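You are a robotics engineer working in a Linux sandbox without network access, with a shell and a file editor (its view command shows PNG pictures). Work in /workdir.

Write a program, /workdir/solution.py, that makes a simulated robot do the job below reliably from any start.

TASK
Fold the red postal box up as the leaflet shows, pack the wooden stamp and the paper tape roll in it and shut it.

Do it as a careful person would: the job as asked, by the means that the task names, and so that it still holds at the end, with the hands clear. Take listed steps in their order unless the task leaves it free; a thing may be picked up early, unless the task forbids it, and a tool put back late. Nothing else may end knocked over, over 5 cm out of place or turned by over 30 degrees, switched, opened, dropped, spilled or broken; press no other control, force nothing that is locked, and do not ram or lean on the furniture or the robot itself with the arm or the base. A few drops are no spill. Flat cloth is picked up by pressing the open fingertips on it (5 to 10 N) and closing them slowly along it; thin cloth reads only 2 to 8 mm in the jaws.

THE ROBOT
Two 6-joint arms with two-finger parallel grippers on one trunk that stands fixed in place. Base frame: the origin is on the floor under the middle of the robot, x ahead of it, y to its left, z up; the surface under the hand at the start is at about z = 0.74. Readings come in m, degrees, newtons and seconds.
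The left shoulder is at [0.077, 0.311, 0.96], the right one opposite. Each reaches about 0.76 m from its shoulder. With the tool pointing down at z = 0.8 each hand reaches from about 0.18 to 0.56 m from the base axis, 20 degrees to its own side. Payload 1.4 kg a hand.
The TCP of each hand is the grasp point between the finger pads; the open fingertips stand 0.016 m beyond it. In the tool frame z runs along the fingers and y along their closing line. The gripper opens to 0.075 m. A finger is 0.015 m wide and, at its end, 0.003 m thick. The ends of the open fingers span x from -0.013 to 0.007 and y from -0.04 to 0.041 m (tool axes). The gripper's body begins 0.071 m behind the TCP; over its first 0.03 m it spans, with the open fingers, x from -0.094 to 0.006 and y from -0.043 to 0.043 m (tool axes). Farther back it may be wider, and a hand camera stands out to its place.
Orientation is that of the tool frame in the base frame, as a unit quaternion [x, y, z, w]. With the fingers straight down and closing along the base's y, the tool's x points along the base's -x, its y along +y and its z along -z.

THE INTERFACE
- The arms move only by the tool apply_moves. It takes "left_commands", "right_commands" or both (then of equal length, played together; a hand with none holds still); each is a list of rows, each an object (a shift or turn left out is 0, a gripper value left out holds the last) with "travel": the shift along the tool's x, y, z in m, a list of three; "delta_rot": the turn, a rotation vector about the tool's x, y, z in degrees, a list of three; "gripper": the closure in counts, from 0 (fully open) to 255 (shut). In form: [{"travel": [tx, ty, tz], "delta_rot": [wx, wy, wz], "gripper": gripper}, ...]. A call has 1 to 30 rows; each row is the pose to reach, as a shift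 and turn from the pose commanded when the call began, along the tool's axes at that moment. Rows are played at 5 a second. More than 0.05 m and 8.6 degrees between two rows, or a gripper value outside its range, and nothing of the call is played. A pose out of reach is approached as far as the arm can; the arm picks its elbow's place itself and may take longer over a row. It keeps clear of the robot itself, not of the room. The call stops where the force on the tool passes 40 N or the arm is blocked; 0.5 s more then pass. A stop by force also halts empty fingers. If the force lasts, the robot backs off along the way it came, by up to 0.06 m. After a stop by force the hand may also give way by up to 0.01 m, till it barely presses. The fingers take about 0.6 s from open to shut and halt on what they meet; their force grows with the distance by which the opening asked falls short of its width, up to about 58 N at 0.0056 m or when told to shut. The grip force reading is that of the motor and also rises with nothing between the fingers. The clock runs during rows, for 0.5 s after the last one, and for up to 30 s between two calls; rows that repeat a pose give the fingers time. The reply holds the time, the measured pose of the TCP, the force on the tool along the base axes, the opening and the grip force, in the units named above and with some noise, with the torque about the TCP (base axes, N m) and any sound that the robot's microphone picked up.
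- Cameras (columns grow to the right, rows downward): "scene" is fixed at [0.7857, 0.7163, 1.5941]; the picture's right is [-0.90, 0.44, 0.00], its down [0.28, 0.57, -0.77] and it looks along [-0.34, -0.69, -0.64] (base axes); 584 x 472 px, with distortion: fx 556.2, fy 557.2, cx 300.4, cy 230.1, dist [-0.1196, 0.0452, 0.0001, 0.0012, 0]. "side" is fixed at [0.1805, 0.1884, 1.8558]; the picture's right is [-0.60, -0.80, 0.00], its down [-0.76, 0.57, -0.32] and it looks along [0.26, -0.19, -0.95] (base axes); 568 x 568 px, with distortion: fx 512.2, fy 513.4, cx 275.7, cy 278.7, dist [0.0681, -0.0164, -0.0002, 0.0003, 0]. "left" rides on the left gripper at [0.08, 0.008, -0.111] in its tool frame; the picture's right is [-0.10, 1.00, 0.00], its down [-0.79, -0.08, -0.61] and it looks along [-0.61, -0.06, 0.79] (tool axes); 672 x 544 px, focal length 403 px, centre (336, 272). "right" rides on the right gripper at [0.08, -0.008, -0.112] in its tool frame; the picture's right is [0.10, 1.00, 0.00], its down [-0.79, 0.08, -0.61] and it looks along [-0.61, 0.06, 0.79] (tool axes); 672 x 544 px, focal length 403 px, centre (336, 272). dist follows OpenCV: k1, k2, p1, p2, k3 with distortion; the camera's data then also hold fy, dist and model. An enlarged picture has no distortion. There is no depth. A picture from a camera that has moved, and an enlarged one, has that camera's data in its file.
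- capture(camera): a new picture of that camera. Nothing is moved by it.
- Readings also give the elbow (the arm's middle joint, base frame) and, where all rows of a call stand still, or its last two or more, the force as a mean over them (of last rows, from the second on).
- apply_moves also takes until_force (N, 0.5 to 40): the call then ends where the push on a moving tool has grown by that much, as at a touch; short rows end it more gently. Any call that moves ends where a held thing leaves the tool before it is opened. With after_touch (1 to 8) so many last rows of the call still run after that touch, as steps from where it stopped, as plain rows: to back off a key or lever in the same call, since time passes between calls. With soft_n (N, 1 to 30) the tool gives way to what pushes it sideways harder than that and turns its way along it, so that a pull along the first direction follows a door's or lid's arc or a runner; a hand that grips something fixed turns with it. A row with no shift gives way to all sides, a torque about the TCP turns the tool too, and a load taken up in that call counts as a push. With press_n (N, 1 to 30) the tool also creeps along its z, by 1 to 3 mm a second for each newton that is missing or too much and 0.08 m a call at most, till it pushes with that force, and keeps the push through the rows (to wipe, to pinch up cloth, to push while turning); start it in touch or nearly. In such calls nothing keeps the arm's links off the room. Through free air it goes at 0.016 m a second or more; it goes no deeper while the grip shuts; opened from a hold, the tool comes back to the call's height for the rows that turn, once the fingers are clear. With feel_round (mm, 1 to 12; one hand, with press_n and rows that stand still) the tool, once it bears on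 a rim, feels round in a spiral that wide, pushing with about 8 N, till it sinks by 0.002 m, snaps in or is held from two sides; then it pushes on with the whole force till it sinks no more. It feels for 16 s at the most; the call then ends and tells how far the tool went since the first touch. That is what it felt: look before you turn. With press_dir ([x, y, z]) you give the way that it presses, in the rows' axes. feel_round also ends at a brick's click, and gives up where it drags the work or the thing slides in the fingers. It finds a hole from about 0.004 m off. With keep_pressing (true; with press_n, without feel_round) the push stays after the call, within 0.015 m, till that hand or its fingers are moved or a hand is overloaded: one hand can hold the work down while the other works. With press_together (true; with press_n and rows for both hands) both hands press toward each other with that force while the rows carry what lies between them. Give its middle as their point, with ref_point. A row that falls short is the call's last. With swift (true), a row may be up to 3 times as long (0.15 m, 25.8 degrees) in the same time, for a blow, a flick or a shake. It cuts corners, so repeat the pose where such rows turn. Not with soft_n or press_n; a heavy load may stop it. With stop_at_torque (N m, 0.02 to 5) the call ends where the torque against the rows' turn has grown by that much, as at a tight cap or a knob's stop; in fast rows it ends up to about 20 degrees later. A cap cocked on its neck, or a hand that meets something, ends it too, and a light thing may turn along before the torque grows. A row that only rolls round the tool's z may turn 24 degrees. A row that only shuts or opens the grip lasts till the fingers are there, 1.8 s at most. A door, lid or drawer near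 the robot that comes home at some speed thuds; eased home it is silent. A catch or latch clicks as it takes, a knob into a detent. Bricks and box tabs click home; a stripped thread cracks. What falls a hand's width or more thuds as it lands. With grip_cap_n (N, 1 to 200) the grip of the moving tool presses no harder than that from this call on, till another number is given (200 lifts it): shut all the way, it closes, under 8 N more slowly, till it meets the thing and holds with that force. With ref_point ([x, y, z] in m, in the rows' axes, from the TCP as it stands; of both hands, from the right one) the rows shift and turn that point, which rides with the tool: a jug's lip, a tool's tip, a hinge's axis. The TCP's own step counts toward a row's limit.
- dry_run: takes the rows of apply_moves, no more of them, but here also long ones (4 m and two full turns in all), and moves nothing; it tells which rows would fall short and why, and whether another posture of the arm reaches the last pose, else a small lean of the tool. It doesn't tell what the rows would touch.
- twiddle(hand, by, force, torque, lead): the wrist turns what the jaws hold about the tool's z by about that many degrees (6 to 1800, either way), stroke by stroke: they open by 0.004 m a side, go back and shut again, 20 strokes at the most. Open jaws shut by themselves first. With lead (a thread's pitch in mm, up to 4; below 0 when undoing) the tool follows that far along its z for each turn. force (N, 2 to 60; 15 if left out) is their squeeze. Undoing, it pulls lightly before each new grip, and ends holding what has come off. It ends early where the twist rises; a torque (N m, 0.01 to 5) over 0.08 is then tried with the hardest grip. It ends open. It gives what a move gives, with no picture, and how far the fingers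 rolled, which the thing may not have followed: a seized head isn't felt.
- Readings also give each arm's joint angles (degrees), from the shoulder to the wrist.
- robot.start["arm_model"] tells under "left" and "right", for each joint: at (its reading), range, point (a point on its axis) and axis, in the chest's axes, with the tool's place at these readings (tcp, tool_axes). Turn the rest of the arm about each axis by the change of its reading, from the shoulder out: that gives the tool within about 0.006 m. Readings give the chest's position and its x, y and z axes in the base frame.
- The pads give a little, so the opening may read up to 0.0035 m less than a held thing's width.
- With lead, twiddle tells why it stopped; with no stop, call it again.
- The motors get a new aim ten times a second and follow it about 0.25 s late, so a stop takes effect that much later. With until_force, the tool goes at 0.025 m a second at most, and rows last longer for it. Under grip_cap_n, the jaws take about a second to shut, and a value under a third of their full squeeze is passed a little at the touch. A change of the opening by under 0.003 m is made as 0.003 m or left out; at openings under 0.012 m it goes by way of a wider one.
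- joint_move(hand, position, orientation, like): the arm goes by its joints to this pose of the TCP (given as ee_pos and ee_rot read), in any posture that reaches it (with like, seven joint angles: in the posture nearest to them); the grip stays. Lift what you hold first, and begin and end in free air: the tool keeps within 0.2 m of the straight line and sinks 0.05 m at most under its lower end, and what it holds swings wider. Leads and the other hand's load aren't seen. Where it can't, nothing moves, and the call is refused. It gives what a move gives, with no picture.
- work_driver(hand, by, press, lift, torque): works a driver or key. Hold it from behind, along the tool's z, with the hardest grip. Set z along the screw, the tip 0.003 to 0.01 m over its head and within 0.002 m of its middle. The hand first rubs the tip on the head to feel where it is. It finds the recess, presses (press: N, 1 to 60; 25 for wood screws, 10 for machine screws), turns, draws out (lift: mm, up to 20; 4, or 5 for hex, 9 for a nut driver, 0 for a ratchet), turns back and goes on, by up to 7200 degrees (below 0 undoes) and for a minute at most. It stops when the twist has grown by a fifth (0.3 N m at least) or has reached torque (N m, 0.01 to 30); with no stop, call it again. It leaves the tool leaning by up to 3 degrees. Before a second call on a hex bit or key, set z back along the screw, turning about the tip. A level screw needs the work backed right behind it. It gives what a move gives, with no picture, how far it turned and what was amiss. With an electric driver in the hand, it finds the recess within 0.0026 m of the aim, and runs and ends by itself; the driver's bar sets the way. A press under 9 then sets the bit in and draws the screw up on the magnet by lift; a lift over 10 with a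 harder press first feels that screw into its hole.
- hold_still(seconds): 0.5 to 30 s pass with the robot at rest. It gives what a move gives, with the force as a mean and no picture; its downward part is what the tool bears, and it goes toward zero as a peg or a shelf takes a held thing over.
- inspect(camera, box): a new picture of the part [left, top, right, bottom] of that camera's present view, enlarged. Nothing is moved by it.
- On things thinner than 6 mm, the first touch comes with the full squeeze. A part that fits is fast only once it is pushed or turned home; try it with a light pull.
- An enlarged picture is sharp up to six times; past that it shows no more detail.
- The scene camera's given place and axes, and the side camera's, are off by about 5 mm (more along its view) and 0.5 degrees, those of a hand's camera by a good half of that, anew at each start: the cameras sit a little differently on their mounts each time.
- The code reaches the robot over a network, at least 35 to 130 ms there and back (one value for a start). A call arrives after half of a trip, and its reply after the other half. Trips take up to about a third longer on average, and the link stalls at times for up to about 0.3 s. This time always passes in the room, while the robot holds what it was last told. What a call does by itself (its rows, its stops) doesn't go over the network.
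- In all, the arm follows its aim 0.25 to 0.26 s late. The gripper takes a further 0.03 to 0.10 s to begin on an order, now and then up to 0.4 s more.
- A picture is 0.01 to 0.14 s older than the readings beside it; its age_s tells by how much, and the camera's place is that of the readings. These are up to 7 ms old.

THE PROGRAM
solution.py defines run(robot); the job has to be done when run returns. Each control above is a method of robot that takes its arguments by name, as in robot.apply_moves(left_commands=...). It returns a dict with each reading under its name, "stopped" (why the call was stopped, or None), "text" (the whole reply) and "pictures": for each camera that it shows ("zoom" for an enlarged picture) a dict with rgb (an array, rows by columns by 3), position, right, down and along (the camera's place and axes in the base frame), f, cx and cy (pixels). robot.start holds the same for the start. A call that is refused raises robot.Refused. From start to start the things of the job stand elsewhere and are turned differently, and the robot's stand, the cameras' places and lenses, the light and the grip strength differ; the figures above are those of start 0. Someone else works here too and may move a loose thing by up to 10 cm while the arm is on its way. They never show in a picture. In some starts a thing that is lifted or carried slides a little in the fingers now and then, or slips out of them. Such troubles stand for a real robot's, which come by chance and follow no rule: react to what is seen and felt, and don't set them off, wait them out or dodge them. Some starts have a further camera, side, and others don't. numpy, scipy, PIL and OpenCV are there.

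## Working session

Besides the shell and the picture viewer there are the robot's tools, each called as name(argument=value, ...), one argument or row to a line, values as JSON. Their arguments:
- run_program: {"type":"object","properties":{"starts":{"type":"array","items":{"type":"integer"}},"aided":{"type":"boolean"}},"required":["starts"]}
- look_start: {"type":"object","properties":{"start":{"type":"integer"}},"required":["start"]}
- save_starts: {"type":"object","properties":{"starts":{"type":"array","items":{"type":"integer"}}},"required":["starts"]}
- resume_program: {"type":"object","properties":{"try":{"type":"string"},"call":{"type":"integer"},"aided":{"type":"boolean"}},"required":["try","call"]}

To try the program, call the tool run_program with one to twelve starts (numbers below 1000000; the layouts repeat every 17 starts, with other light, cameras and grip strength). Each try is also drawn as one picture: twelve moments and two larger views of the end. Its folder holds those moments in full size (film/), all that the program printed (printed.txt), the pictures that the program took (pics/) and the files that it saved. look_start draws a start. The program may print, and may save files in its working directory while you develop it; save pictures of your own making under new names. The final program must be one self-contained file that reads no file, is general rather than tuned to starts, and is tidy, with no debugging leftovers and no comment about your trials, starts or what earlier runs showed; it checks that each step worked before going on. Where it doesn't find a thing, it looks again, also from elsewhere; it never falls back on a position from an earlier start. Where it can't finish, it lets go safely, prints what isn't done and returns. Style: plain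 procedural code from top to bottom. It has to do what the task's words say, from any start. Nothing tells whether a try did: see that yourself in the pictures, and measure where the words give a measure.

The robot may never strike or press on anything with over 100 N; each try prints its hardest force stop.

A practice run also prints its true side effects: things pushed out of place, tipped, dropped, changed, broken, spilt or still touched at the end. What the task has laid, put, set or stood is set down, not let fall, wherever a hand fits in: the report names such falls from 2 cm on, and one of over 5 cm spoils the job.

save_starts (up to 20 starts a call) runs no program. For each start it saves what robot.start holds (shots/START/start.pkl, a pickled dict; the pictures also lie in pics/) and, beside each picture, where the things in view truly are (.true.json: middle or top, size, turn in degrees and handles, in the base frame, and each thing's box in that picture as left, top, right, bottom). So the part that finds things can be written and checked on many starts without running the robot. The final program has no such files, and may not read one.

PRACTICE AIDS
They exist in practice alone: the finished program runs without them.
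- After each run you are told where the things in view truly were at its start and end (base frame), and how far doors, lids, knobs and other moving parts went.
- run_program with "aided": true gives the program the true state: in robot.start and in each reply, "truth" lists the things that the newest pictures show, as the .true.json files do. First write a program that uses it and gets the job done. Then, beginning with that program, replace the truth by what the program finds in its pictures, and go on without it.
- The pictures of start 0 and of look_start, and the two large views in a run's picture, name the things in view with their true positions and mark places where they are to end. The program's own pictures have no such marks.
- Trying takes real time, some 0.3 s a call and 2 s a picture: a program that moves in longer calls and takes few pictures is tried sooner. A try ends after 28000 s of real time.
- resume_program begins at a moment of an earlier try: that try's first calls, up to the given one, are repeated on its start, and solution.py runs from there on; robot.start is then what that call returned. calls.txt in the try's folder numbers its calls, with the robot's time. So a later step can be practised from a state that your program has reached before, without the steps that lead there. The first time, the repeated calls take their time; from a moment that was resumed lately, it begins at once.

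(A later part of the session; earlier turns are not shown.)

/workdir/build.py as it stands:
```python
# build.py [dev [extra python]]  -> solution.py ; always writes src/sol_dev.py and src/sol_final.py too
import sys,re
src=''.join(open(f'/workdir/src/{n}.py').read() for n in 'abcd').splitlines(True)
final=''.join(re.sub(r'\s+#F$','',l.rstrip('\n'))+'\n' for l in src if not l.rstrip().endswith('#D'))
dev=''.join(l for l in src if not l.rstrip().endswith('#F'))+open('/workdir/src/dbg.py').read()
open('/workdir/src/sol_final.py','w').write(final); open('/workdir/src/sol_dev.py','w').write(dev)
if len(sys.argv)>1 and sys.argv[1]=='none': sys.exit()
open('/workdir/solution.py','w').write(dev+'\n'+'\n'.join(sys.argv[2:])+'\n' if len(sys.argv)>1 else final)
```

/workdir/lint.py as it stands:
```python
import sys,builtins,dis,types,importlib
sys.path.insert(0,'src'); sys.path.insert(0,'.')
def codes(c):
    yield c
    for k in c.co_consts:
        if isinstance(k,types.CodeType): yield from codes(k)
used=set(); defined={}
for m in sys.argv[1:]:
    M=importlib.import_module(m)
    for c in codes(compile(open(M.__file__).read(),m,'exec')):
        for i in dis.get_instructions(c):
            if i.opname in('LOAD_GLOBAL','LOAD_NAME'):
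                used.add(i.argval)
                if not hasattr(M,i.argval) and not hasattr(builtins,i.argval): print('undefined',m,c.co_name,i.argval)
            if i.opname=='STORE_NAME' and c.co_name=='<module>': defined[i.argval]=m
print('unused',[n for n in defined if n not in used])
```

```bash
cd /workdir && cat src/b.py
```

```text
# ---------------------------------------------------------------- Pictures

def camera_pose(pic):
    axes = np.column_stack([pic["right"], pic["down"], pic["along"]])
    return pose(pic["position"], Rotation.from_matrix(axes).as_matrix())


def project(pic, pts):
    """Pixels of points given in the camera's frame."""
    z = np.maximum(pts[..., 2], 1e-3)
    x, y = pts[..., 0] / z, pts[..., 1] / z
    if "dist" in pic:
        k1, k2, p1, p2, k3 = pic["dist"]
        r2 = np.minimum(x * x + y * y, 1.0)
        g = 1 + r2 * (k1 + r2 * (k2 + r2 * k3))
        x, y = x * g + 2 * p1 * x * y + p2 * (r2 + 2 * x * x), y * g + p1 * (r2 + 2 * y * y) + 2 * p2 * x * y
    return np.stack([pic["f"] * x + pic["cx"] - 0.5, pic.get("fy", pic["f"]) * y + pic["cy"] - 0.5], -1)


def look_up(img, px, border=cv2.BORDER_CONSTANT):
    """A picture's values at these pixels; by default 0 outside it."""
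    flat = px.reshape(-1, px.shape[-2], 2).astype(np.float32)
    return cv2.remap(img, flat[..., 0], flat[..., 1], cv2.INTER_LINEAR, borderMode=border).reshape(px.shape[:-1] + img.shape[2:])


def level_view(img, pic, seen_from, xs, ys, z):
    """A picture's values on a level grid."""
    X, Y = np.meshgrid(xs, ys, indexing="ij")
    pts = apply(inv(seen_from), np.stack([X, Y, 0 * X + z], -1))
    return look_up(img, np.where(pts[..., 2:] > 0.02, project(pic, pts), -9))


def redness(rgb):
    """How red each pixel is, and a mask of the robot's dark grey."""
    f = cv2.GaussianBlur(rgb.astype(np.float32), (0, 0), 0.6)
    r, g, b = f[..., 0], f[..., 1], f[..., 2]
    red = np.clip(((r - g) - (g - b)) / (r + 25), -0.2, 0.7)
    grey = ((r - g < 0.25 * r + 3) & (f.max(2) < 110) & (r - b < 25)).astype(np.uint8)
    return red, cv2.dilate(cv2.morphologyEx(grey, cv2.MORPH_OPEN, np.ones((9, 9))), np.ones((5, 5)))


def red_map(rgb, blur):
    """1 on red card, 0 on the robot, -1 on anything else."""
    red, grey = redness(rgb)
    return cv2.GaussianBlur(np.where(grey > 0, 0, np.clip((red - 0.25) * 8, -1, 1)).astype(np.float32), (0, 0), blur)


# ---------------------------------------------------------------- Seeing the flat blank

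def blank_in(shots):
    """Where the flat blank lies in these (picture, camera pose) pairs, and a score that is 1 at best."""
    xs, ys = np.arange(-0.1, 1.1, 0.005), np.arange(-0.7, 0.7, 0.005)
    plan = sum(level_view(red_map(pic["rgb"], 1), pic, seen_from, xs, ys, TABLE) for pic, seen_from in shots).clip(-1, 1)
    found = []
    for yaw in range(-90, 91, 2):
        kernel = np.zeros((151, 151), np.float32)
        cells = np.round(apply(place(0, 0, yaw), PROBES)[:, :2] / 0.005 + 75).astype(int)
        np.add.at(kernel, tuple(cells.T), PROBE_SIGN / len(PROBES))
        _, score, _, (j, i) = cv2.minMaxLoc(cv2.filter2D(plan, -1, kernel, borderType=cv2.BORDER_CONSTANT))
        found.append((score, xs[i], ys[j], yaw))
    score, x, y, yaw = max(found)
    return place(x, y, yaw), score


def aim_at_flat(pic, T):
    """The blank's rough pose in the camera's frame, when the camera may be turned by some degrees from what T tells."""
    seen = red_map(pic["rgb"], 4)
    grid = np.mgrid[-3:4, -3:4, -2:3].reshape(3, -1).T
    for step in (0.05, 0.017):
        turns = Rotation.from_rotvec(grid * step).as_matrix()
        score = look_up(seen, project(pic, apply(T, PROBES) @ turns.transpose(0, 2, 1))) @ PROBE_SIGN
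        T = pose(R=turns[np.argmax(score - np.abs(grid).sum(1))]) @ T
    return T


def outline_near(pic, red, grey, T, reach):
    """Points of the blank's outline whose edge shows within so many pixels: their places, that edge's pixels, its normals."""
    rim = RIM[~JOINED]
    pts, out = np.c_[rim[:, 1:3], np.full(len(rim), 2 * HALF)], np.c_[rim[:, 3:5], np.zeros(len(rim))]
    px = project(pic, apply(T, pts))
    along, beyond = (project(pic, apply(T, pts + 1e-4 * d)) - px for d in (np.cross([0, 0, 1], out), out))
    normal = np.c_[along[:, 1], -along[:, 0]]
    normal *= (np.sign((normal * beyond).sum(1)) / (np.linalg.norm(normal, axis=1) + 1e-12))[:, None]
    s = np.arange(-reach - 3, reach + 3.01, 0.5)
    lines = px[:, None] + s[:, None] * normal[:, None]
    profile = look_up(red, lines, cv2.BORDER_REPLICATE)
    hidden = (look_up(grey.astype(np.float32), lines) > 0) | ((lines < 1) | (lines > np.array(red.shape[::-1]) - 2)).any(2)
    drop = np.zeros_like(profile)
    drop[:, 3:-3] = profile[:, :-6] - profile[:, 6:]
    drop[cv2.dilate(hidden.astype(np.uint8), np.ones((1, 9))) > 0] = 0
    k = np.argmax(drop * np.exp(-0.5 * (s / reach) ** 2), 1).clip(1, len(s) - 2)
    a, b, c = (drop[np.arange(len(k)), k + j] for j in (-1, 0, 1))
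    offset = s[k] + 0.25 * np.clip((a - c) / np.minimum(a - 2 * b + c, -1e-6), -1, 1)
    ok = (b > 0.18) & (apply(T, pts)[:, 2] > 0.03) & ~hidden[:, len(s) // 2]
    return pts[ok], (px + offset[:, None] * normal)[ok], normal[ok]


def fit_flat(pic, guess, reaches_px=(24, 16, 10, 6, 4, 4), sigma=(0.02, 0.1)):
    """The blank's pose in the camera's frame, fitted to its outline, and the misfit in pixels."""
    red, grey = redness(pic["rgb"])
    T, middle, prior = guess, np.array([0, 0, 0.15]), np.diag(np.repeat(1 / np.array(sigma) ** 2, 3))
    for reach in reaches_px:
        pts, edge, normal = outline_near(pic, red, grey, T, reach)
        if len(pts) < 8:
            break
        for _ in range(4):
            seen = apply(T, pts)
            px = project(pic, seen)
            gap = ((edge - px) * normal).sum(1)
            moves = list(np.eye(3)) + [np.cross(axis, seen - middle) for axis in np.eye(3)]
            J = np.stack([((project(pic, seen + 1e-5 * d) - px) * normal).sum(1) / 1e-5 for d in moves], 1)
            w = 1 / (1 + (gap / (reach / 5)) ** 2) / (reach / 3) ** 2
            D = T @ inv(guess)
            so_far = np.r_[apply(D, middle) - middle, rotvec(D[:3, :3])]
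            T = twist(np.linalg.solve(J.T @ (J * w[:, None]) + prior, J.T @ (w * gap) - prior @ so_far), middle) @ T
    return T, np.median(np.abs(gap)) if len(pts) > 150 else np.inf


# ---------------------------------------------------------------- Seeing the folded box

def first_hit(poses, eye, rays):
    """For rays from the eye (box frame): at how many ray lengths they first meet the card, and on which panel."""
    e = np.einsum("kji,kj->ki", poses[:, :3, :3], eye - poses[:, :3, 3])[:, None]
    d = rays @ poses[:, :3, :3]
    t = (HALF + HALF * np.sign(e[..., 2] - HALF) - e[..., 2]) / np.where(np.abs(d[..., 2]) < 1e-9, 1e-9, d[..., 2])
    cell = np.clip((e[..., :2] + t[..., None] * d[..., :2]) * 2000 + [400.5, 300.5], 0, [999, 599]).astype(int)
    t[(OWNER[cell[..., 0], cell[..., 1]] != np.arange(len(NAMES))[:, None]) | (t < 0)] = np.inf
    return t.min(0), t.argmin(0)


def folded_edges(angles):
    """The panels' poses; and the edge points (box frame) with their panels' normals and their outward directions."""
    poses = np.array(list(panel_poses(angles).values()))
    P = poses[EDGE_PANEL]
    pts, out = (np.einsum("nij,nj->ni", P[:, :3, :2], flat) for flat in (EDGE[:, 1:3], EDGE[:, 3:5]))
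    return poses, pts + P[:, :3, 3] + HALF * P[:, :3, 2], P[:, :3, 2], out


def edges_in_view(angles, eye):
    """Edge points that an eye sees: panel, place, way along, and whether red ends there or only its shade changes."""
    poses, middle, normal, out = folded_edges(angles)
    face = normal * np.sign(((eye - middle) * normal).sum(1))[:, None]
    pts = middle + HALF * face
    t, behind = first_hit(poses, eye, pts + 0.002 * out - eye)
    rim_shows = EDGE_CUT & (((eye - pts) * out).sum(1) > 0.3 * np.linalg.norm(eye - pts, axis=1))
    red_ends = np.isinf(t) | rim_shows
    keep = (t > 0.988) & (red_ends | (np.abs((normal * poses[behind, :3, 2]).sum(1)) < 0.85))
    return EDGE_PANEL[keep], pts[keep], np.cross(face, out)[keep], red_ends[keep]


def make_view(pic, seen_from):
    """A picture with its camera's pose, and its slopes of redness and of shade at three degrees of blur."""
    red, grey = redness(pic["rgb"])
    level = np.median(red[red > 0.25]) if (red > 0.25).any() else 0.5
    maps = np.dstack([np.clip(red / level, 0, 1), np.log(pic["rgb"][..., 0] + np.float32(12)) * 2]).astype(np.float32)
    free = cv2.copyMakeBorder(1 - grey[2:-2, 2:-2], 2, 2, 2, 2, cv2.BORDER_CONSTANT)
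    free = cv2.erode(free, np.ones((3, 3))).astype(np.float32)
    slopes = {}
    for blur in (1, 2, 4):
        soft = cv2.GaussianBlur(maps * free[..., None], (0, 0), blur) / (cv2.GaussianBlur(free, (0, 0), blur)[..., None] + 1e-4)
        slope = np.dstack([cv2.Sobel(soft, cv2.CV_32F, dx, 1 - dx) for dx in (1, 0)])
        slopes[blur] = slope * free[..., None] * np.float32(np.hypot(blur, 1) * 0.31)
    cover = cv2.resize(np.clip(maps[..., 0] * 3 - 1.3, -1, 1) * free, None, fx=0.5, fy=0.5, interpolation=cv2.INTER_AREA)
    return dict(pic=pic, to_cam=inv(seen_from), eye=seen_from[:3, 3], slopes=slopes, free=free, cover=cover)


def pixels(view, box, pts):
    return project(view["pic"], apply(view["to_cam"] @ box, pts))


def edge_pixels(view, box, angles):
    """The visible edge points with their pixels and normals; those that fall on one line of the picture share their weight."""
    panel, pts, along, red_ends = edges_in_view(angles, apply(inv(box), view["eye"]))
    px = pixels(view, box, pts)
    step = pixels(view, box, pts + 0.006 * along) - px
    length = np.linalg.norm(step, axis=1)
    out = np.c_[-step[:, 1], step[:, 0]] / (length[:, None] + 1e-9)
    i, j = cKDTree(px).query_pairs(9, output_type="ndarray").T
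    d, turned = px[i] - px[j], (out[i] * out[j]).sum(1)
    across = (d * out[i]).sum(1)
    apart = np.sqrt(np.abs((d * d).sum(1) - across ** 2)) / np.clip(np.maximum(length[i], length[j]), 6, 9)
    alike = (turned > 0.8) | ((turned < -0.8) & ~(red_ends[i] | red_ends[j]))
    same = alike * np.exp(-(across / 3) ** 2) * np.clip(1 - apart, 0, 1)
    crowd = 1 + np.bincount(np.r_[i, j], np.r_[same, same], len(px))
    return dict(panel=panel, pts=pts, px=px, out=out, red_ends=red_ends, weight=np.where(red_ends, 1, 0.5) / crowd)


def edge_strength(view, edges, px, blur):
    """How much the picture at these pixels looks like the edges expected there."""
    g = look_up(view["slopes"][blur], px)
    nx, ny = edges["out"].T
    return np.where(edges["red_ends"], -(g[..., 0] * nx + g[..., 2] * ny), np.abs(g[..., 1] * nx + g[..., 3] * ny))


def edge_score(view, edges, px, blur):
    return (np.clip(edge_strength(view, edges, px, blur), -0.2, 0.7) - 0.15 * look_up(view["free"], px)) @ edges["weight"]


def match(views, box, angles, blur=2):
    """How well a box fits the pictures, by its edges and by the red within its outline."""
    score = 0
    for view in views:
        edges, mask = edge_pixels(view, box, angles), np.zeros(view["cover"].shape, np.uint8)
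        for name, T in panel_poses(angles).items():
            corners = pixels(view, box @ T, np.insert(PANELS[name][3], 2, HALF, 1))
            cv2.fillPoly(mask, [(corners * 4 - 2).astype(np.int32)], 1, cv2.LINE_8, 3)
        score += edge_score(view, edges, edges["px"], blur) + view["cover"][mask > 0].sum() / 50
    return score


def agreement(views, box, angles):
    """The share of the expected red edges that the pictures show."""
    found = total = 0
    for view in views:
        edges = edge_pixels(view, box, angles)
        w = edges["weight"] * edges["red_ends"] * look_up(view["free"], edges["px"])
        found, total = found + w @ (edge_strength(view, edges, edges["px"], 2) > 0.2), total + w.sum()
    return found / (total + 1)


def nudged(box, x, y, yaw):
    return box @ pose([x, y, 0], rot([0, 0, yaw]))


def search_place(views, box, angles, step, n, blur):
    """The best of a grid of shifts and turns of the box."""
    grid = np.mgrid[-n:n + 1, -n:n + 1, -n:n + 1].reshape(3, -1).T * [step, step, step * 7]
    c, s = np.cos(grid[:, 2:]), np.sin(grid[:, 2:])
    score = 0
    for view in views:
        edges = {key: values[::3] for key, values in edge_pixels(view, box, angles).items()}
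        x, y, z = edges["pts"].T
        moved = np.stack([c * x - s * y + grid[:, :1], s * x + c * y + grid[:, 1:2], 0 * c + z], -1)
        score = score + edge_score(view, edges, pixels(view, box, moved), blur)
    return nudged(box, *grid[np.argmax(score)])


def search_widely(views, box, angles):
    starts = [nudged(box, x, y, 6 * yaw) for x, y, yaw in itertools.product((-0.07, 0, 0.07), repeat=3)]
    return max((search_place(views, T, angles, 0.006, 6, 4) for T in starts), key=lambda T: match(views, T, angles, 4))


def search_creases(views, box, angles, names):
    """Try each of these creases over its whole range in turn."""
    guess = angles
    for name in [name for name in names if name != "top"] * min(2, len(names)):
        tries = [dict(angles, **{name: a}) for a in np.arange(-30 if "ear" in name else 0, 118, 3.0)]
        angles = max(tries, key=lambda a: match(views, box, a) - 0.1 * min(abs(a[name] - guess[name]), 25))
    return angles


def refine(views, box, angles, loose):
    """Fit the box's place and its creases to the nearest edges; loose tells by how many degrees each crease may be off."""
    start = np.radians(list(angles.values()))
    prior = 1 / np.r_[0.05, 0.05, 0.5, np.radians([loose[name] for name in angles])] ** 2
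    for reach in (7, 5, 3, 3):
        poses = panel_poses(angles)
        hinge = np.array([apply(poses[name], PANELS[name][1]) for name in angles])
        axis = np.array([poses[name][:3, :3] @ PANELS[name][2] for name in angles])
        rows, gaps, weights = [], [], []
        for view in views:
            edges = edge_pixels(view, box, angles)
            pts, px, out = edges["pts"], edges["px"], edges["out"]
            s = np.arange(-reach, reach + 0.1, 0.5)[:, None]
            strength = edge_strength(view, edges, px + s[..., None] * out, 1)
            k = np.argmax(strength * np.exp(-0.5 * (s / reach) ** 2), 0).clip(1, len(s) - 2)
            a, b, c = (strength[k + j, np.arange(len(k))] for j in (-1, 0, 1))
            gaps.append(s[k, 0] + 0.25 * np.clip((a - c) / np.minimum(a - 2 * b + c, -1e-6), -2, 2))
            weights.append(edges["weight"] ** 2 * np.clip(b * 4 - 0.4, 0, 1))
            by_place = np.stack([0 * pts + [1, 0, 0], 0 * pts + [0, 1, 0], np.cross([0, 0, 1], pts)], 1)
            by_crease = np.cross(axis, pts[:, None] - hinge) * RIDES[edges["panel"], 1:, None]
            moved = pixels(view, box, pts[:, None] + 1e-5 * np.concatenate([by_place, by_crease], 1))
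            rows.append(((moved - px[:, None]) * out[:, None]).sum(2) / 1e-5)
        J, gap, weight = np.vstack(rows), np.concatenate(gaps), np.concatenate(weights)
        so_far, x = np.r_[0, 0, 0, np.radians(list(angles.values())) - start], np.zeros(J.shape[1])
        for _ in range(4):
            w = weight / (1 + ((gap - J @ x) / (reach / 4)) ** 2) / reach
            x = np.linalg.solve(J.T @ (J * w[:, None]) + np.diag(prior), J.T @ (w * gap) - prior * so_far)
        box = nudged(box, *x[:3])
        angles = {name: a + np.degrees(d) for (name, a), d in zip(angles.items(), x[3:])}
    return box, angles


def held_fast(angles):
    """The creases, with those set exactly that a locked front wall fixes."""
    return dict(angles, **LOCKED) if angles["front"] > 80 else angles


def track(views, box, before, hoped):
    """The box's place and creases after a step that was to bring some creases to the hoped angles, and how well they fit."""
    guesses = [(1, ())] + [(1, hoped)] * bool(hoped) + [(0.55, hoped), (0, hoped)] * ("inner" in hoped or "lid" in hoped)
    results = []
    for share, names in guesses:
        angles = dict(before, **{name: before[name] + share * (a - before[name]) for name, a in hoped.items()})
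        at = search_place(views, search_place(views, box, angles, 0.006, 6, 4), angles, 0.002, 3, 2)
        angles = held_fast(search_creases(views, at, angles, names))
        loose = {name: 0.1 if LOCKED.get(name) == a else 3 if name in hoped else 1 if abs(a) > 8 else 0.1
                 for name, a in angles.items()}
        at, angles = refine(views, at, angles, loose)
        results.append((match(views, at, angles, 1) + 4 * (not names), at, held_fast(angles)))
    _, box, angles = max(results, key=lambda result: result[0])
    return box, angles, agreement(views, box, angles)


# ---------------------------------------------------------------- Seeing the stamp and the tape

def marks(name, yaw):
    """Weights (1 mm cells) that favour the green of this thing's top and are against green beside it."""
    pts = np.mgrid[-28:29, -28:29].reshape(2, -1).T
    along, across = (pts @ turn([0, 0, 1], yaw)[:2, :2]).T
    if name == "stamp":
        green = np.abs(along) <= np.interp(across, [-18.6, -18.5, -11.6, -11.5, -4.6, -4.5, 2.4, 2.5, 14.5],
                                           [-1, 1.6, 1.6, 11.5, 5, 8.5, 3, 5.5, -0.1])
        bare = ~green & (np.abs(along) < 26) & (np.abs(across) < 21)
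    else:
        r = np.hypot(along, across)
        green, bare = (r > 17.5) & (r < 22), (r < 16) | ((r > 23) & (r < 25))
    return (green / green.sum() - (3 if name == "stamp" else 1.5) * bare / bare.sum()).reshape(57, 57).astype(np.float32)


def note_things(h, least):
    """Take a picture with this hand, and note the place and turn of the stamp and the tape if it shows them clearly."""
    pic, seen_from = picture(h), camera(h)
    f = cv2.GaussianBlur(pic["rgb"].astype(np.float32), (0, 0), 0.7)
    green = np.clip(((f[..., 1] - f[..., 0]) / (f[..., 1] + 15) - 0.02) * 9, 0, 1) * (f[..., 1] > f[..., 2])
    xs, ys, steps = np.arange(0.14, 0.68, 0.004), np.arange(-0.62, 0.62, 0.004), np.arange(-55, 56) / 1000
    lumps = cv2.blur(level_view(green, pic, seen_from, xs, ys, TABLE + 0.018), (9, 9))

    def fit(patch, name, yaw):
        _, score, _, (b, a) = cv2.minMaxLoc(cv2.matchTemplate(patch, marks(name, yaw), cv2.TM_CCORR))
        return score, name, steps[a + 28], steps[b + 28], yaw

    best = {}
    for _ in range(5):
        _, amount, _, (j, i) = cv2.minMaxLoc(lumps)
        if amount < 0.08:
            break
        cv2.circle(lumps, (j, i), 9, 0, -1)
        patch = level_view(green, pic, seen_from, xs[i] + steps, ys[j] + steps, TABLE + 0.018)
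        rough = max(fit(patch, "stamp", yaw) for yaw in range(0, 360, 15))[-1]
        score, name, x, y, yaw = max([fit(patch, "stamp", rough + d) for d in range(-10, 11, 2)] + [fit(patch, "tape", 0)])
        log("thing", name, round(score, 2), xs[i] + x, ys[j] + y, yaw)  #D
        if score > best.get(name, least):
            best[name] = score
            STATE["things"][name] = np.array([xs[i] + x, ys[j] + y, TABLE]), yaw


# ---------------------------------------------------------------- Calibrating the arms on the flat blank

def fingertips(rgb):
    """Pixels of the two open fingertips in a hand camera's picture, or None where they don't stand out."""
    shade = cv2.GaussianBlur(rgb[..., 0].astype(np.float32), (0, 0), 0.5)
    tips = []
    for left, right in ((190, 290), (400, 490)):
        part = shade[170:290, left:right]
        dark, light = np.percentile(part[-25:], 8), np.median(part[:20])
        n, labels, stats, _ = cv2.connectedComponentsWithStats((part < dark + 0.35 * (light - dark)).astype(np.uint8))
        if n < 2 or light - dark < 45:
            return None
        k = 1 + np.argmax(stats[1:, 4])
        top = stats[k, 1]
        middle = int(round(np.nonzero(labels[:top + 6] == k)[1].mean()))
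        if not (5 <= top < 100 and 10 <= middle < right - left - 11):
            return None
        patch = part[top - 4:top + 8, middle - 10:middle + 11]
        ground, finger = np.median(patch[:2]), np.percentile(patch, 5)
        cover = np.clip((ground - patch) / (ground - finger + 1e-6), 0, 1)
        cover[cover < 0.15] = 0
        y = np.interp(15, np.cumsum(cover.sum(1)), np.arange(12) + 0.5)
        w = cover * np.clip(y + 2 - np.arange(12), 0, 1)[:, None]
        tips.append([left + middle - 10 + w.sum(0) @ np.arange(21) / (w.sum() + 1e-9), 170 + top - 4 + y])
    return np.array(tips)


def mount_from_tips(pic, given, tips):
    """The camera's pose on its hand, corrected so that the fingertips fall on their pixels."""
    ends = np.array([[0.0047, -0.0398, 0.0155], [0.0047, 0.0398, 0.0155]])

    def corrected(x):
        return twist(x * np.repeat([0.004, 0.005], 3), given[:3, 3]) @ given

    def errors(x):
        return np.r_[(project(pic, apply(inv(corrected(x)), ends)) - tips).ravel() / 0.3, x]

    return corrected(least_squares(errors, np.zeros(6)).x)


def survey_poses(h):
    """Poses from which the hand's camera sees the blank, as unlike each other as the work will ask for."""
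    s, poses = SIGN[h], []
    for x, y, tilt, aside, roll, distance in (
            (0.03, 0.0, 10, 0, 0, 0.15), (-0.04, 0.03, 10, 0, 70, 0.11), (-0.03, 0.05, 40, 0, 60, 0.12),
            (0.06, 0.02, 40, 0, 0, 0.12), (0.10, 0.03, 25, 20, -60, 0.12), (0.0, 0.03, 40, -25, -60, 0.12),
            (-0.08, 0.03, 5, 15, -60, 0.11), (0.0, 0.07, 15, -25, 0, 0.10)):
        p = apply(STATE["box"], [x, s * y, 0])
        out = outward(h, p)
        for more in (0, 10, 20, 30):
            R = turn(out, s * aside) @ frame(lean(tilt + more, out), -out) @ turn([0, 0, 1], s * roll)
            T = pose(p - R @ (unit([-0.25, 0, 1]) * distance + [0.04, 0, 0]), R)
            T[2, 3] = max(T[2, 3], TABLE + 0.085)
            if reaches(h, T, 5.7, 0.4) and clears_bench(h, T):
                poses.append(T)
                break
    return poses


def calibrate(sights, places):
    """Both arms' calibrations and the blank's last place, fitted to the blank as the hands saw it; and the misfit."""
    torques = [gravity(h, q) for h, q, _, _ in sights]

    def unpack(x):
        return ({h: x[21 * i:21 * i + 21] * CAL_SIGMA for i, h in enumerate(HANDS)},
                [nudged(T, *d * [0.02, 0.02, 0.05]) for T, d in zip(places, x[42:].reshape(-1, 3))])

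    def errors(x):
        cal, lain = unpack(x)
        rows = []
        for (h, q, seen, k), torque in zip(sights, torques):
            by_joints, by_sight = true_pose(h, q, cal[h], torque), lain[k] @ inv(seen) @ inv(mount(h, cal[h]))
            rows += [(tip_of(by_joints) - tip_of(by_sight)) / 0.0007, rotvec(by_joints[:3, :3] @ by_sight[:3, :3].T) / 0.004]
        return np.concatenate(rows)

    start = np.zeros(42 + 3 * len(places))
    x = least_squares(lambda x: np.r_[errors(x), x], start, loss="soft_l1", f_scale=2, max_nfev=25).x
    cal, lain = unpack(x)
    return cal, lain[-1], np.percentile(np.abs(errors(x)), 90)


def survey(count):
    """Photograph the blank from up to so many poses of each arm and calibrate on that; tells whether it worked."""
    sights, places = list(STATE["sights"]), STATE["places"] + [STATE["box"]]
    for h in HANDS:
        poses, tips, before = survey_poses(h)[:count], [], len(sights)
        for T in poses:
            swing({h: T}, hold=2, lead=0, grips={h: 0})
            pic = picture(h)
            seen, misfit = fit_flat(pic, aim_at_flat(pic, inv(camera(h)) @ STATE["box"]))
            if misfit < 0.45:
                sights.append((h, joints(h), seen, len(places) - 1))
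            else: log("bad fit", h, misfit)  #D
            tips.append(fingertips(pic["rgb"]))
        swing({h: park_poses()[h]})
        tips = [pair for pair in tips if pair is not None]
        if tips and not STATE["sights"]:
            STATE["mount"][h] = mount_from_tips(pic, STATE["mount"][h], np.median(tips, 0))
        if len(sights) - before <= max(2, len(poses) / 2):
            return False
    cal, box, misfit = calibrate(sights, places)
    log("cal", misfit, len(sights), box[:2, 3], yaw_of(box))  #D
    if misfit < 3:
        STATE.update(cal=cal, box=box, sights=sights, places=places)
    return misfit < 3
```

```bash
cd /workdir && cat src/a.py
```

```text
"""Fold the red postal box, pack the stamp and the tape in it, and shut it.

The flat blank is found by its colour and serves as the target on which both arms are calibrated. Each crease is then
folded past its angle, as card springs back, and after each fold the hands' cameras measure the box against a model of it.

Poses are 4 x 4 matrices. The box's frame has its origin under the middle of the box's floor, x toward the lid, y to the
left and z up. Places given in that frame for the fingers are in mm, forces in N, crease angles in degrees from flat.
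In the folds, h is the working hand, o the other one, and s is 1 on the left and -1 on the right.
"""
import itertools
import re

import cv2
import numpy as np
from scipy.optimize import least_squares
from scipy.spatial import cKDTree
from scipy.spatial.transform import Rotation

HANDS = ("left", "right")
OTHER = {"left": "right", "right": "left"}
SIGN = {"left": 1, "right": -1}
TABLE = 0.74
BACK = [-1, 0, 0]

STATE = {}  # what is known of the robot, the box and the things
ARM = {}  # the geometry of each arm


class Failed(Exception):
    """A step did not go as it should."""


def need(condition, otherwise):
    if not condition:
        raise Failed(otherwise)


# ---------------------------------------------------------------- Geometry

def unit(v):
    v = np.asarray(v, float)
    return v / np.linalg.norm(v)


def rot(vec):
    x, y, z = vec
    a = (x * x + y * y + z * z) ** 0.5
    if a < 1e-12:
        return np.eye(3)
    k = np.array([[0, -z, y], [z, 0, -x], [-y, x, 0]]) / a
    return np.eye(3) + np.sin(a) * k + (1 - np.cos(a)) * (k @ k)


def rotvec(R):
    w = np.array([R[2, 1] - R[1, 2], R[0, 2] - R[2, 0], R[1, 0] - R[0, 1]]) / 2
    s, c = np.linalg.norm(w), (np.trace(R) - 1) / 2
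    if s < 1e-4:
        return w if c > 0 else Rotation.from_matrix(R).as_rotvec()
    return w * np.arctan2(s, c) / s


def turn(axis, degrees):
    return rot(unit(axis) * np.radians(degrees))


def pose(p=(0, 0, 0), R=None):
    T = np.eye(4)
    T[:3, 3] = p
    if R is not None:
        T[:3, :3] = R
    return T


def inv(T):
    return pose(-T[:3, :3].T @ T[:3, 3], T[:3, :3].T)


def apply(T, pts):
    return np.asarray(pts, float) @ T[:3, :3].T + T[:3, 3]


def twist(x, about=(0, 0, 0)):
    """A shift by x[:3] and a turn by x[3:] about a point."""
    R = rot(x[3:6])
    return pose(about - R @ about + x[:3], R)


def blend(A, B, t):
    return pose(A[:3, 3] + t * (B[:3, 3] - A[:3, 3]), rot(t * rotvec(B[:3, :3] @ A[:3, :3].T)) @ A[:3, :3])


def steps_between(A, B, step, degrees):
    far = np.linalg.norm(B[:3, 3] - A[:3, 3]) / step
    round_ = np.degrees(np.linalg.norm(rotvec(B[:3, :3] @ A[:3, :3].T))) / degrees
    return int(max(1, np.ceil(max(far, round_) - 1e-6)))


def frame(z, x):
    """Orientation with its z along z and its x as near to x as it can be."""
    z = unit(z)
    x = unit(np.asarray(x, float) - z * np.dot(x, z))
    return np.column_stack([x, np.cross(z, x), z])


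def heading(degrees):
    return np.array([np.cos(np.radians(degrees)), np.sin(np.radians(degrees)), 0])


def lean(degrees, toward):
    """Tool direction: down, with the fingertips leading toward this level direction."""
    a = np.radians(degrees)
    return np.r_[np.sin(a) * unit(toward[:2]), -np.cos(a)]


def place(x, y, yaw=0):
    return pose([x, y, TABLE], turn([0, 0, 1], yaw))


def yaw_of(T):
    return np.degrees(np.arctan2(T[1, 0], T[0, 0]))


def inside(polygon, pts):
    a, b = polygon, np.roll(polygon, -1, 0)
    x, y = pts[:, :1], pts[:, 1:2]
    dy = np.where(b[:, 1] == a[:, 1], 1e-12, b[:, 1] - a[:, 1])
    crossed = ((a[:, 1] > y) != (b[:, 1] > y)) & (x < a[:, 0] + (y - a[:, 1]) * (b[:, 0] - a[:, 0]) / dy)
    return crossed.sum(1) % 2 == 1


# ---------------------------------------------------------------- The box

HALF = 0.0014  # half the card's thickness


def blank():
    """The panels as they lie flat: name -> parent, point on the crease, axis of the crease, outline."""
    def both(half):
        return half + [(x, -y) for x, y in half[::-1]]

    panels = {
        "base": (None, (0, 0), (0, 1), both([(-68.6, 81.6), (69.6, 81.6)])),
        "front": ("base", (-68.6, 0), (0, 1), both([(-116, 82.4), (-75, 82.4), (-68.6, 81.2)])),
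        "top": ("front", (-116, 0), (0, 1), both([(-124, 78.1), (-116, 78.3)])),
        "inner": ("top", (-124, 0), (0, 1),
                  both([(-168.4, 26.5), (-171.2, 29), (-171.2, 60), (-168.4, 62.5), (-168.4, 75.3), (-124, 78.1)])),
        "back": ("base", (69.6, 0), (0, -1), both([(69.6, 81), (116.8, 81)])),
        "lid": ("back", (116.8, 0), (0, -1), both([(116.8, 77.2), (244.5, 77.2)])),
        "flap": ("lid", (244.5, 0), (0, -1), both([(244.5, 71.6), (283.2, 60)])),
    }
    side = [(-66, 128.4), (66, 128.4), (66, 81.6), (-66, 81.6)]
    front_ear = [(-124.5, 116.4), (-105, 126.6), (-66, 126.6), (-66, 84), (-124.5, 84)]
    back_ear = [(66, 126.6), (101, 126.6), (120.5, 116.4), (120.5, 84), (66, 84)]
    wing = [(122.8, 76.5), (124.4, 84), (129.5, 92), (138, 100), (150, 107.7), (166, 116), (222, 116), (236.8, 76.5)]
    for h, s in SIGN.items():
        for name, parent, origin, axis, outline in (("side", "base", (0, s * 81.6), (s, 0), side),
                                                    ("front ear", h + " side", (-65.7, 0), (0, 1), front_ear),
                                                    ("back ear", h + " side", (65.7, 0), (0, -1), back_ear),
                                                    ("wing", "lid", (0, s * 76.5), (s, 0), wing)):
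            panels[f"{h} {name}"] = parent, origin, axis, [(x, s * y) for x, y in outline[::s]]
    return {name: (parent, np.array([*origin, 1000 * HALF]) / 1000, np.array([*axis, 0.0]), np.array(outline) / 1000)
            for name, (parent, origin, axis, outline) in panels.items()}


PANELS = blank()
NAMES = list(PANELS)
SLOTS = [np.array([(-64.5, a), (-59.8, a), (-59.8, b), (-64.5, b)]) / 1000 for a, b in ((26.6, 63), (-63, -26.6))]
LOCKED = {"front": 89, "top": 90, "inner": 90, "left side": 89, "right side": 89,
          "left front ear": 90, "right front ear": 90}


def panel_poses(angles):
    """Where each panel's flat place has gone, in the box's frame, with the creases at these angles."""
    poses = {}
    for name, (parent, origin, axis, _) in PANELS.items():
        R = turn(axis, angles.get(name, 0.0))
        poses[name] = poses[parent] @ pose(origin - R @ origin, R) if parent else np.eye(4)
    return poses


def on_blank(pts):
    return np.any([inside(PANELS[name][3], pts) for name in NAMES], 0)


def rim_samples():
    """Points round each panel (panel number, flat place, outward normal), and which of them lie on a crease."""
    rows = []
    for i, name in enumerate(NAMES):
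        for polygon in [PANELS[name][3]] + (SLOTS if name == "base" else []):
            for a, b in zip(polygon, np.roll(polygon, -1, 0)):
                n, d = max(1, int(np.linalg.norm(b - a) / 0.003)), unit(b - a)
                rows += [(i, *(a + (b - a) * (j + 0.5) / n), -d[1], d[0]) for j in range(n)]
    rows = np.array(rows)
    beyond = rows[:, 1:3] + 0.0007 * rows[:, 3:5]
    return rows, on_blank(beyond) & ~np.any([inside(slot, beyond) for slot in SLOTS], 0)


RIM, JOINED = rim_samples()
EDGE, EDGE_CUT = RIM[::2], ~JOINED[::2]
EDGE_PANEL = EDGE[:, 0].astype(int)


def flat_probes():
    """Points near the flat blank's outline, and their signs: 1 on the card, -1 beside it."""
    pts = np.mgrid[-0.2:0.32:0.011, -0.16:0.161:0.01].reshape(2, -1).T
    pts = pts[cKDTree(RIM[~JOINED, 1:3]).query(pts)[0] < 0.03]
    return np.c_[pts, np.full(len(pts), 2 * HALF)], np.where(on_blank(pts), 1.0, -1.0)


def owner_map():
    """Which panel each half millimetre of the flat blank belongs to."""
    img = np.full((1000, 600), -1, np.int16)
    for i, name in enumerate(NAMES):
        corners = np.round((PANELS[name][3][:, ::-1] * 2000 + [300, 400]) * 8)
        cv2.fillPoly(img, [corners.astype(np.int32)], i, cv2.LINE_8, 3)
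    return img


def rides_on(panel, crease):
    return panel is not None and (panel == crease or rides_on(PANELS[panel][0], crease))


PROBES, PROBE_SIGN = flat_probes()
OWNER = owner_map()
RIDES = np.array([[rides_on(panel, crease) for crease in NAMES] for panel in NAMES])


def spot(name, angles, flat):
    """Place in the box's frame of a panel's point, given as it lay in the flat blank."""
    return apply(panel_poses(angles)[name], np.array([*flat, 1.4][:3]) / 1000) * 1000


# ---------------------------------------------------------------- The arms

JOINTS = [0, 1, 3, 4, 5, 6]  # the readings of the joints that move
TIP = np.array([0.0, 0.0, 0.016])
SEED = np.radians([20, 40, 90, 30, 90, 0])
STIFFNESS = np.array([80.0, 80.0, 80.0, 10.0, 11.0, 10.0])
FRICTION = np.radians([0.2, 0.85, 0.5, 0.5, 0.6, 0.5])
LINK_MASSES = (1.5, 1.0, 0.45, 0.4, 0.6)
HULL = np.array([(x, y * s, z) for s in (-1, 1) for x, y, z in (
    (0, 42, 16), (6, 64, -53), (-94, 64, -53), (-94, 43, -86), (108, 20, -104), (108, 20, -135), (-44, 29, -166))]) / 1000

# An arm's calibration holds its joints' offsets, the shift and turn of its base, its joints' sag under load and the
# turn of its camera. These are their likely sizes.
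CAL_SIGMA = np.r_[[0.04] * 6, [0.004] * 3, [0.012] * 3, 0, 0.002, 0.004, 0.012, 0.012, 0, [0.005] * 3]


def load_arms(start):
    chest = np.round(start["chest position"], 3)
    for h in HANDS:
        model = start["arm_model"][h]
        axes = Rotation.from_matrix(np.array(model["tool_axes"]).T).as_matrix()
        ARM[h] = dict(at=np.radians(model["at"])[JOINTS], range=np.radians(model["range"])[JOINTS],
                      point=np.array(model["point"])[JOINTS] + chest,
                      axis=np.array([unit(model["axis"][j]) for j in JOINTS]),
                      tool=pose(np.array(model["tcp"]) + chest, axes))


def forward(h, q):
    """Tool pose, joint points and joint axes at joint angles q."""
    arm = ARM[h]
    R, p = np.eye(3), np.zeros(3)
    points, axes = np.empty((6, 3)), np.empty((6, 3))
    for j in range(6):
        points[j], axes[j] = R @ arm["point"][j] + p, R @ arm["axis"][j]
        R = R @ rot(arm["axis"][j] * (q[j] - arm["at"][j]))
        p = points[j] - R @ arm["point"][j]
    return pose(p, R) @ arm["tool"], points, axes


def inverse(h, T, q, steps, shift=0):
    """Joint angles for tool pose T, found from q, and by how much (m) they miss it."""
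    lo, hi = ARM[h]["range"].T + shift
    lo[2] = max(lo[2], 0.2)
    weight = np.array([1, 1, 1, 0.2, 0.2, 0.2])
    for _ in range(steps):
        F, points, axes = forward(h, q)
        error = np.r_[T[:3, 3] - F[:3, 3], rotvec(T[:3, :3] @ F[:3, :3].T)] * weight
        if np.linalg.norm(error) < 1e-5:
            break
        J = np.vstack([np.cross(axes, F[:3, 3] - points).T, axes.T]) * weight[:, None]
        dq = np.linalg.solve(J.T @ J + 1e-5 * np.eye(6), J.T @ error)
        q = np.clip(q + dq * min(1, 0.5 / (np.abs(dq).max() + 1e-9)), lo, hi)
    return q, np.linalg.norm(error)


def gravity(h, q):
    """The joints' torques under the arm's own weight."""
    F, p, axes = forward(h, q)
    centres = [(p[1] + p[2]) / 2, (p[2] + p[3]) / 2, p[4], p[5], p[5] + 0.05 * F[:3, 2]]
    torque = np.zeros(6)
    for n, (mass, centre) in enumerate(zip(LINK_MASSES, centres), 2):
        d = centre - p[:n]
        torque[:n] += 9.81 * mass * (d[:, 0] * axes[:n, 1] - d[:, 1] * axes[:n, 0])
    return torque


def push_torque(h, q, force):
    """The joints' torques when the fingertips push with this force (box frame)."""
    F, points, axes = forward(h, q)
    return np.cross(axes, apply(F, TIP) - points) @ (STATE["box"][:3, :3] @ force)


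def true_pose(h, q, cal, torque):
    """Where the tool truly is at these joint readings and torques."""
    return twist(cal[6:12], ARM[h]["point"][0]) @ forward(h, q + cal[:6] + cal[12:18] * torque)[0]


def solve(h, T, q=SEED):
    """Joint readings at which the tool truly has pose T, and the miss."""
    cal = STATE["cal"][h]
    nominal = inv(twist(cal[6:12], ARM[h]["point"][0])) @ T
    for _ in range(2):
        shift = cal[:6] + cal[12:18] * gravity(h, q)
        q, miss = inverse(h, nominal, q + shift, 40, shift)
        q = q - shift
    return q, miss


def reaches(h, T, margin=4, elbow=0.3):
    """Whether the arm can take this pose well within its joints' ranges."""
    q, miss = solve(h, T)
    lo, hi = ARM[h]["range"].T
    return miss < 1e-4 and np.minimum(q - lo, hi - q).min() > np.radians(margin) and q[2] > elbow


def clears_bench(h, T):
    """Whether the hand keeps off the robot's own bench."""
    pts = apply(forward(h, solve(h, T)[0])[0], HULL)
    return np.maximum(pts[:, 0] - 0.16, pts[:, 2] - 0.85).min() > 0.03


def read_pose(h):
    readings = STATE["readings"]
    return pose(readings[h + "_ee_pos"], Rotation.from_quat(readings[h + "_ee_rot"]).as_matrix())


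def joints(h):
    return inverse(h, read_pose(h), np.radians(STATE["readings"][h + "_joint angles"])[JOINTS], 3)[0]


def opening(h):
    return 1000 * STATE["readings"][h + "_opening"]


def hand(h, push=(0, 0, 0)):
    """Where the tool truly is, while it pushes with this force."""
    q = joints(h)
    return true_pose(h, q, STATE["cal"][h], gravity(h, q) + push_torque(h, q, push))


def goal(h):
    """The true pose at which the tool was last aimed."""
    q = STATE["aim"][h]
    return true_pose(h, q, STATE["cal"][h], gravity(h, q))


def tip_of(T):
    return apply(T, TIP)


def lag(h, push=(0, 0, 0)):
    """How far the fingertips are short of their aim (mm, box frame)."""
    return (tip_of(goal(h)) - tip_of(hand(h, push))) @ STATE["box"][:3, :3] * 1000


def mount(h, cal):
    return twist(np.r_[0, 0, 0, cal[18:21]], TIP) @ STATE["mount"][h]


def camera(h):
    return hand(h) @ mount(h, STATE["cal"][h])


def outward(h, p):
    return unit((p - ARM[h]["point"][0]) * [1, 1, 0])


# ---------------------------------------------------------------- Poses of the hands

def tool(tip, z, x):
    R = frame(z, x)
    return pose(np.asarray(tip, float) - R @ TIP, R)


def at_box(tip, z, x):
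    """Tool pose with the fingertips at this place of the box's frame."""
    return STATE["box"] @ tool(np.array(tip, float) / 1000, z, x)


def pad_at(p, z, x, facing, gap):
    """Tool pose that puts the end of the pad which faces this way at p, with the jaws gap mm apart."""
    T = at_box(p, z, x)
    T[:3, 3] += np.sign(T[:3, 1] @ STATE["box"][:3, :3] @ facing) * gap / 2000 * T[:3, 1]
    return T


def raised(T, mm):
    return pose([0, 0, mm / 1000]) @ T


def backed(T, mm):
    return T @ pose([0, 0, -mm / 1000])


def shifted(T, mm):
    """T, shifted along the box's axes."""
    return pose(STATE["box"][:3, :3] @ np.array(mm) / 1000) @ T


def park_poses():
    return {h: tool([0.27, s * 0.40, 0.93], [0, 0, -1], BACK) for h, s in SIGN.items()}


def look_poses(x=0.335, z=0.985):
    return {h: tool([x, s * 0.19, z], lean(24, [12, -s * 21]), [-0.1, s, 0]) for h, s in SIGN.items()}


def finger_skin():
    """Points on one finger (tool frame), its pad in the plane y = 0."""
    pts = []
    for d in np.arange(0, 70, 1.5):
        far, thick = np.interp(d, [0, 26, 44, 69], [-6, -30, -46, -94]), np.interp(d, [0, 26, 44, 69], [2.2, 6.5, 15, 27])
        pts += [(x, y, 16 - d) for x in np.linspace(far, 6.5, 8 + int(d / 3)) for y in (0, thick)]
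    return np.array(pts) / 1000


SKIN = finger_skin()


def skin(T, gap=0):
    """Points on both fingers of a tool at T (m, box frame)."""
    finger = SKIN + [0, gap / 2000, 0]
    return apply(inv(STATE["box"]) @ T, np.vstack([finger, finger * [1, -1, 1]]))


def touching(name, angles, T):
    """T, shifted along a panel's normal till the shut fingers just touch its outer face."""
    P = panel_poses(angles)[name]
    pts = apply(inv(P), skin(T))
    return shifted(T, -1000 * P[:3, 2] * pts[inside(PANELS[name][3], pts[:, :2]), 2].max())


def bent_to(name, T):
    """The angle to which shut fingers at T, on its outer face, have folded a panel whose parent lies flat."""
    _, origin, axis, outline = PANELS[name]
    pts, out = skin(T) - origin, np.cross([0, 0, 1], axis)
    r = np.hypot(pts @ out, pts[:, 2])
    flat = origin + np.outer(r, out) + np.outer(pts @ axis, axis)
    on = inside(outline, flat[:, :2]) & (r > 0.006)
    return np.degrees(np.arctan2(pts[on, 2], pts[on] @ out) + HALF / r[on]).max() if on.any() else 0.0


# ---------------------------------------------------------------- Moving

def call(name, **args):
    reply = getattr(STATE["robot"], name)(**args)
    if "left_ee_pos" in reply:
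        STATE["readings"] = reply
    return reply


def picture(name):
    return call("capture", camera=name)["pictures"][name]


def counts(gap):
    """The gripper's value for jaws so many mm apart."""
    return int(round(255 * (1 - gap / 75)))


def command_row(h, T, closure):
    D = inv(STATE["command"][h]) @ T
    row = dict(travel=D[:3, 3].tolist(), delta_rot=np.degrees(rotvec(D[:3, :3])).tolist())
    return dict(row, gripper=closure[h]) if h in closure else row


def play(paths, grips, **options):
    """Command the hands through poses and closures (hand -> list, all of one length), in as many calls as it takes."""
    todo = [({**STATE["command"], **{h: path[i] for h, path in paths.items()}}, {h: int(g[i]) for h, g in grips.items()})
            for i in range(max(map(len, paths.values())))]
    movers, hitches = list(paths), 0
    while todo:
        rows, last = [], STATE["command"]
        for poses, closure in todo:
            n = max(steps_between(last[h], poses[h], 0.048, 8.4) for h in HANDS)
            rows += [({h: blend(last[h], poses[h], (j + 1) / n) for h in HANDS}, closure) for j in range(n)]
            last = poses
        commands = {h + "_commands": [command_row(h, poses[h], closure) for poses, closure in rows[:30]] for h in movers}
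        reply = call("apply_moves", **commands, **options)
        stopped, short = reply["stopped"], " ".join(str(v) for k, v in reply.items() if "out of reach" in k)
        row = re.search(r"row (\d+)", stopped or short)
        done = int(row.group(1)) if row else len(rows[:30])
        STATE["command"] = {h: read_pose(h) for h in HANDS} if stopped else dict(rows[done - 1][0])
        STATE["heard"] += str(reply.get("heard", ""))
        todo = rows[done:]
        if stopped or short:
            STATE["adrift"] = True
            hitches += 1
        if stopped:
            harmless = "left the tool" in stopped or ("force" in stopped and hitches < 2)
            need(harmless and not STATE["holding"], stopped)
            movers, todo = HANDS, rows[done - 1:]
        shortfall = max(map(float, re.findall(r"short by ([\d.]+) m", short)), default=0)
        need(hitches < 5 and shortfall <= 0.008, "a hand fell short of its aim")


def drive(paths, grips={}, push={}, lead=1, **options):
    """Play joint paths. Each joint is led by its friction, and by as much as makes the fingertips push with a force."""
    def filled(items):
        return list(items) + [items[-1]] * (max(map(len, paths.values())) - len(items))

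    poses = {}
    for h, path in paths.items():
        last, way = STATE["aim"][h] if h in push else joints(h), STATE["way"][h]
        lo, hi = ARM[h]["range"].T
        poses[h] = []
        for q, force in zip(filled(path), filled(np.atleast_2d(push.get(h, [0, 0, 0])))):
            moved = np.abs(q - last) > 0.0012
            way, last = np.where(moved, np.sign(q - last), way), np.where(moved, q, last)
            led = q + lead * way * FRICTION + push_torque(h, q, force) / STIFFNESS
            poses[h].append(forward(h, np.clip(led, lo + 0.01, hi - 0.01))[0])
        STATE["way"][h], STATE["aim"][h] = way, path[-1]
    play(poses, {h: filled(np.atleast_1d(g)) for h, g in grips.items()}, **options)


def move(targets, step=0.02, degrees=6, hold=0, **options):
    """Go in straight lines through true poses (hand -> a pose or a list of them), and stay for so many rows."""
    targets = {h: T if isinstance(T, list) else [T] for h, T in targets.items()}
    last = {h: goal(h) for h in targets}
    paths = {h: [STATE["aim"][h]] for h in targets}
    for k in range(max(map(len, targets.values()), default=0)):
        ahead = {h: poses[min(k, len(poses) - 1)] for h, poses in targets.items()}
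        n = max(steps_between(last[h], ahead[h], step, degrees) for h in targets)
        for h, i in itertools.product(targets, range(n)):
            q, miss = solve(h, blend(last[h], ahead[h], (i + 1) / n), paths[h][-1])
            need(miss < 0.006, "a pose is out of reach")
            paths[h].append(q)
        last = ahead
    if targets:
        drive({h: path[1:] + [path[-1]] * hold for h, path in paths.items()}, **options)


def swing(targets, hold=0, **options):
    """Go to true poses by turning each joint evenly."""
    ends, n = {}, 1
    for h, T in targets.items():
        a, (b, miss) = STATE["aim"][h], solve(h, T)
        need(miss < 0.006, "a pose is out of reach")
        n = max(n, steps_between(forward(h, a)[0], forward(h, b)[0], 0.035, 7), int(np.abs(b - a).max() / 0.12) + 1)
        ends[h] = a, b
    drive({h: list(np.linspace(a, b, n + 1)[1:]) + [b] * hold for h, (a, b) in ends.items()}, **options)


def aloof(h, T):
    """A pose above and outside T, from which the hand can swing freely."""
    for nearer in (0, 0.015, 0.03, 0.05):
        A = pose([-nearer, SIGN[h] * 0.05, np.clip(0.9 - tip_of(T)[2], 0, 0.05)]) @ T
        q, miss = solve(h, A)
        if q[2] > 0.45 and miss < 1e-4:
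            break
    return A


def reach_in(targets, gaps):
    """Come to poses over the work from outside, with the jaws so many mm apart."""
    swing({h: aloof(h, T) for h, T in targets.items()}, grips={h: counts(gap) for h, gap in gaps.items()})
    move(targets, step=0.035)


def stand_off(targets):
    """Leave the work and go to these poses with open hands. After a stop, the arms are told their poses outright."""
    move({h: aloof(h, goal(h)) for h in targets if abs(goal(h)[1, 3]) < 0.17 or goal(h)[2, 3] < 0.87}, step=0.035)
    swing(targets, grips={h: 0 for h in targets}, hold=2)
    if STATE["adrift"]:
        for h, T in STATE["command"].items():
            call("joint_move", hand=h, position=T[:3, 3].tolist(), orientation=Rotation.from_matrix(T[:3, :3]).as_quat().tolist(),
                 like=np.insert(np.degrees(STATE["aim"][h]), 2, 0).tolist())
        STATE["adrift"] = False


def grip(h, gap, cap):
    play({h: [STATE["command"][h]]}, {h: [counts(gap)]}, grip_cap_n=cap)
    call("hold_still", seconds=0.8)


def let_go():
    """Open the hands a little and draw them back the way their fingers point."""
    STATE.update(holding=False, aim={h: joints(h) for h in HANDS})
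    grips = {h: counts(min(75, opening(h) + 14) if opening(h) > 1.2 else 0) for h in HANDS}
    drive({h: [STATE["aim"][h]] * 4 for h in HANDS}, grips, lead=0, grip_cap_n=200)
    move({h: [backed(goal(h), 30), raised(backed(goal(h), 60), 40)] for h in HANDS if tip_of(goal(h))[2] < TABLE + 0.15})


def ramp(force, start=(0, 0, 0), n=4, wait=0):
    """Forces for a path's rows: so many of the first one, then growing to the last."""
    return [np.array(start, float)] * wait + list(np.linspace(start, force, n + 1)[1:])


def pin(o, T, force):
    """Press the box down with this hand, and note where its fingertips stand."""
    move({o: T}, step=0.003, hold=5, push={o: ramp(force, wait=3)})
    STATE["pinned"] = tip_of(hand(o))


def crept(o):
    """How far the box has crept since this hand pinned it."""
    return pose((tip_of(hand(o)) - STATE["pinned"]) * [1, 1, 0])


def unpin(o, back=70):
    T = goal(o)
    move({o: T}, hold=1, push={o: [0, 0, 0]})
    move({o: [raised(T, 10), backed(raised(T, 10), back)]})
```

```bash
cd /workdir && python3 build.py && python3 lint.py sol_final; wc -l solution.py; grep -n "#D\|#F\|log(\|open(" solution.py | head; cp solution.py sol_v2_final.py
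```

```text
unused ['__doc__', 'run']
1738 solution.py
772:    maps = np.dstack([np.clip(red / level, 0, 1), np.log(pic["rgb"][..., 0] + np.float32(12)) * 2]).astype(np.float32)
```

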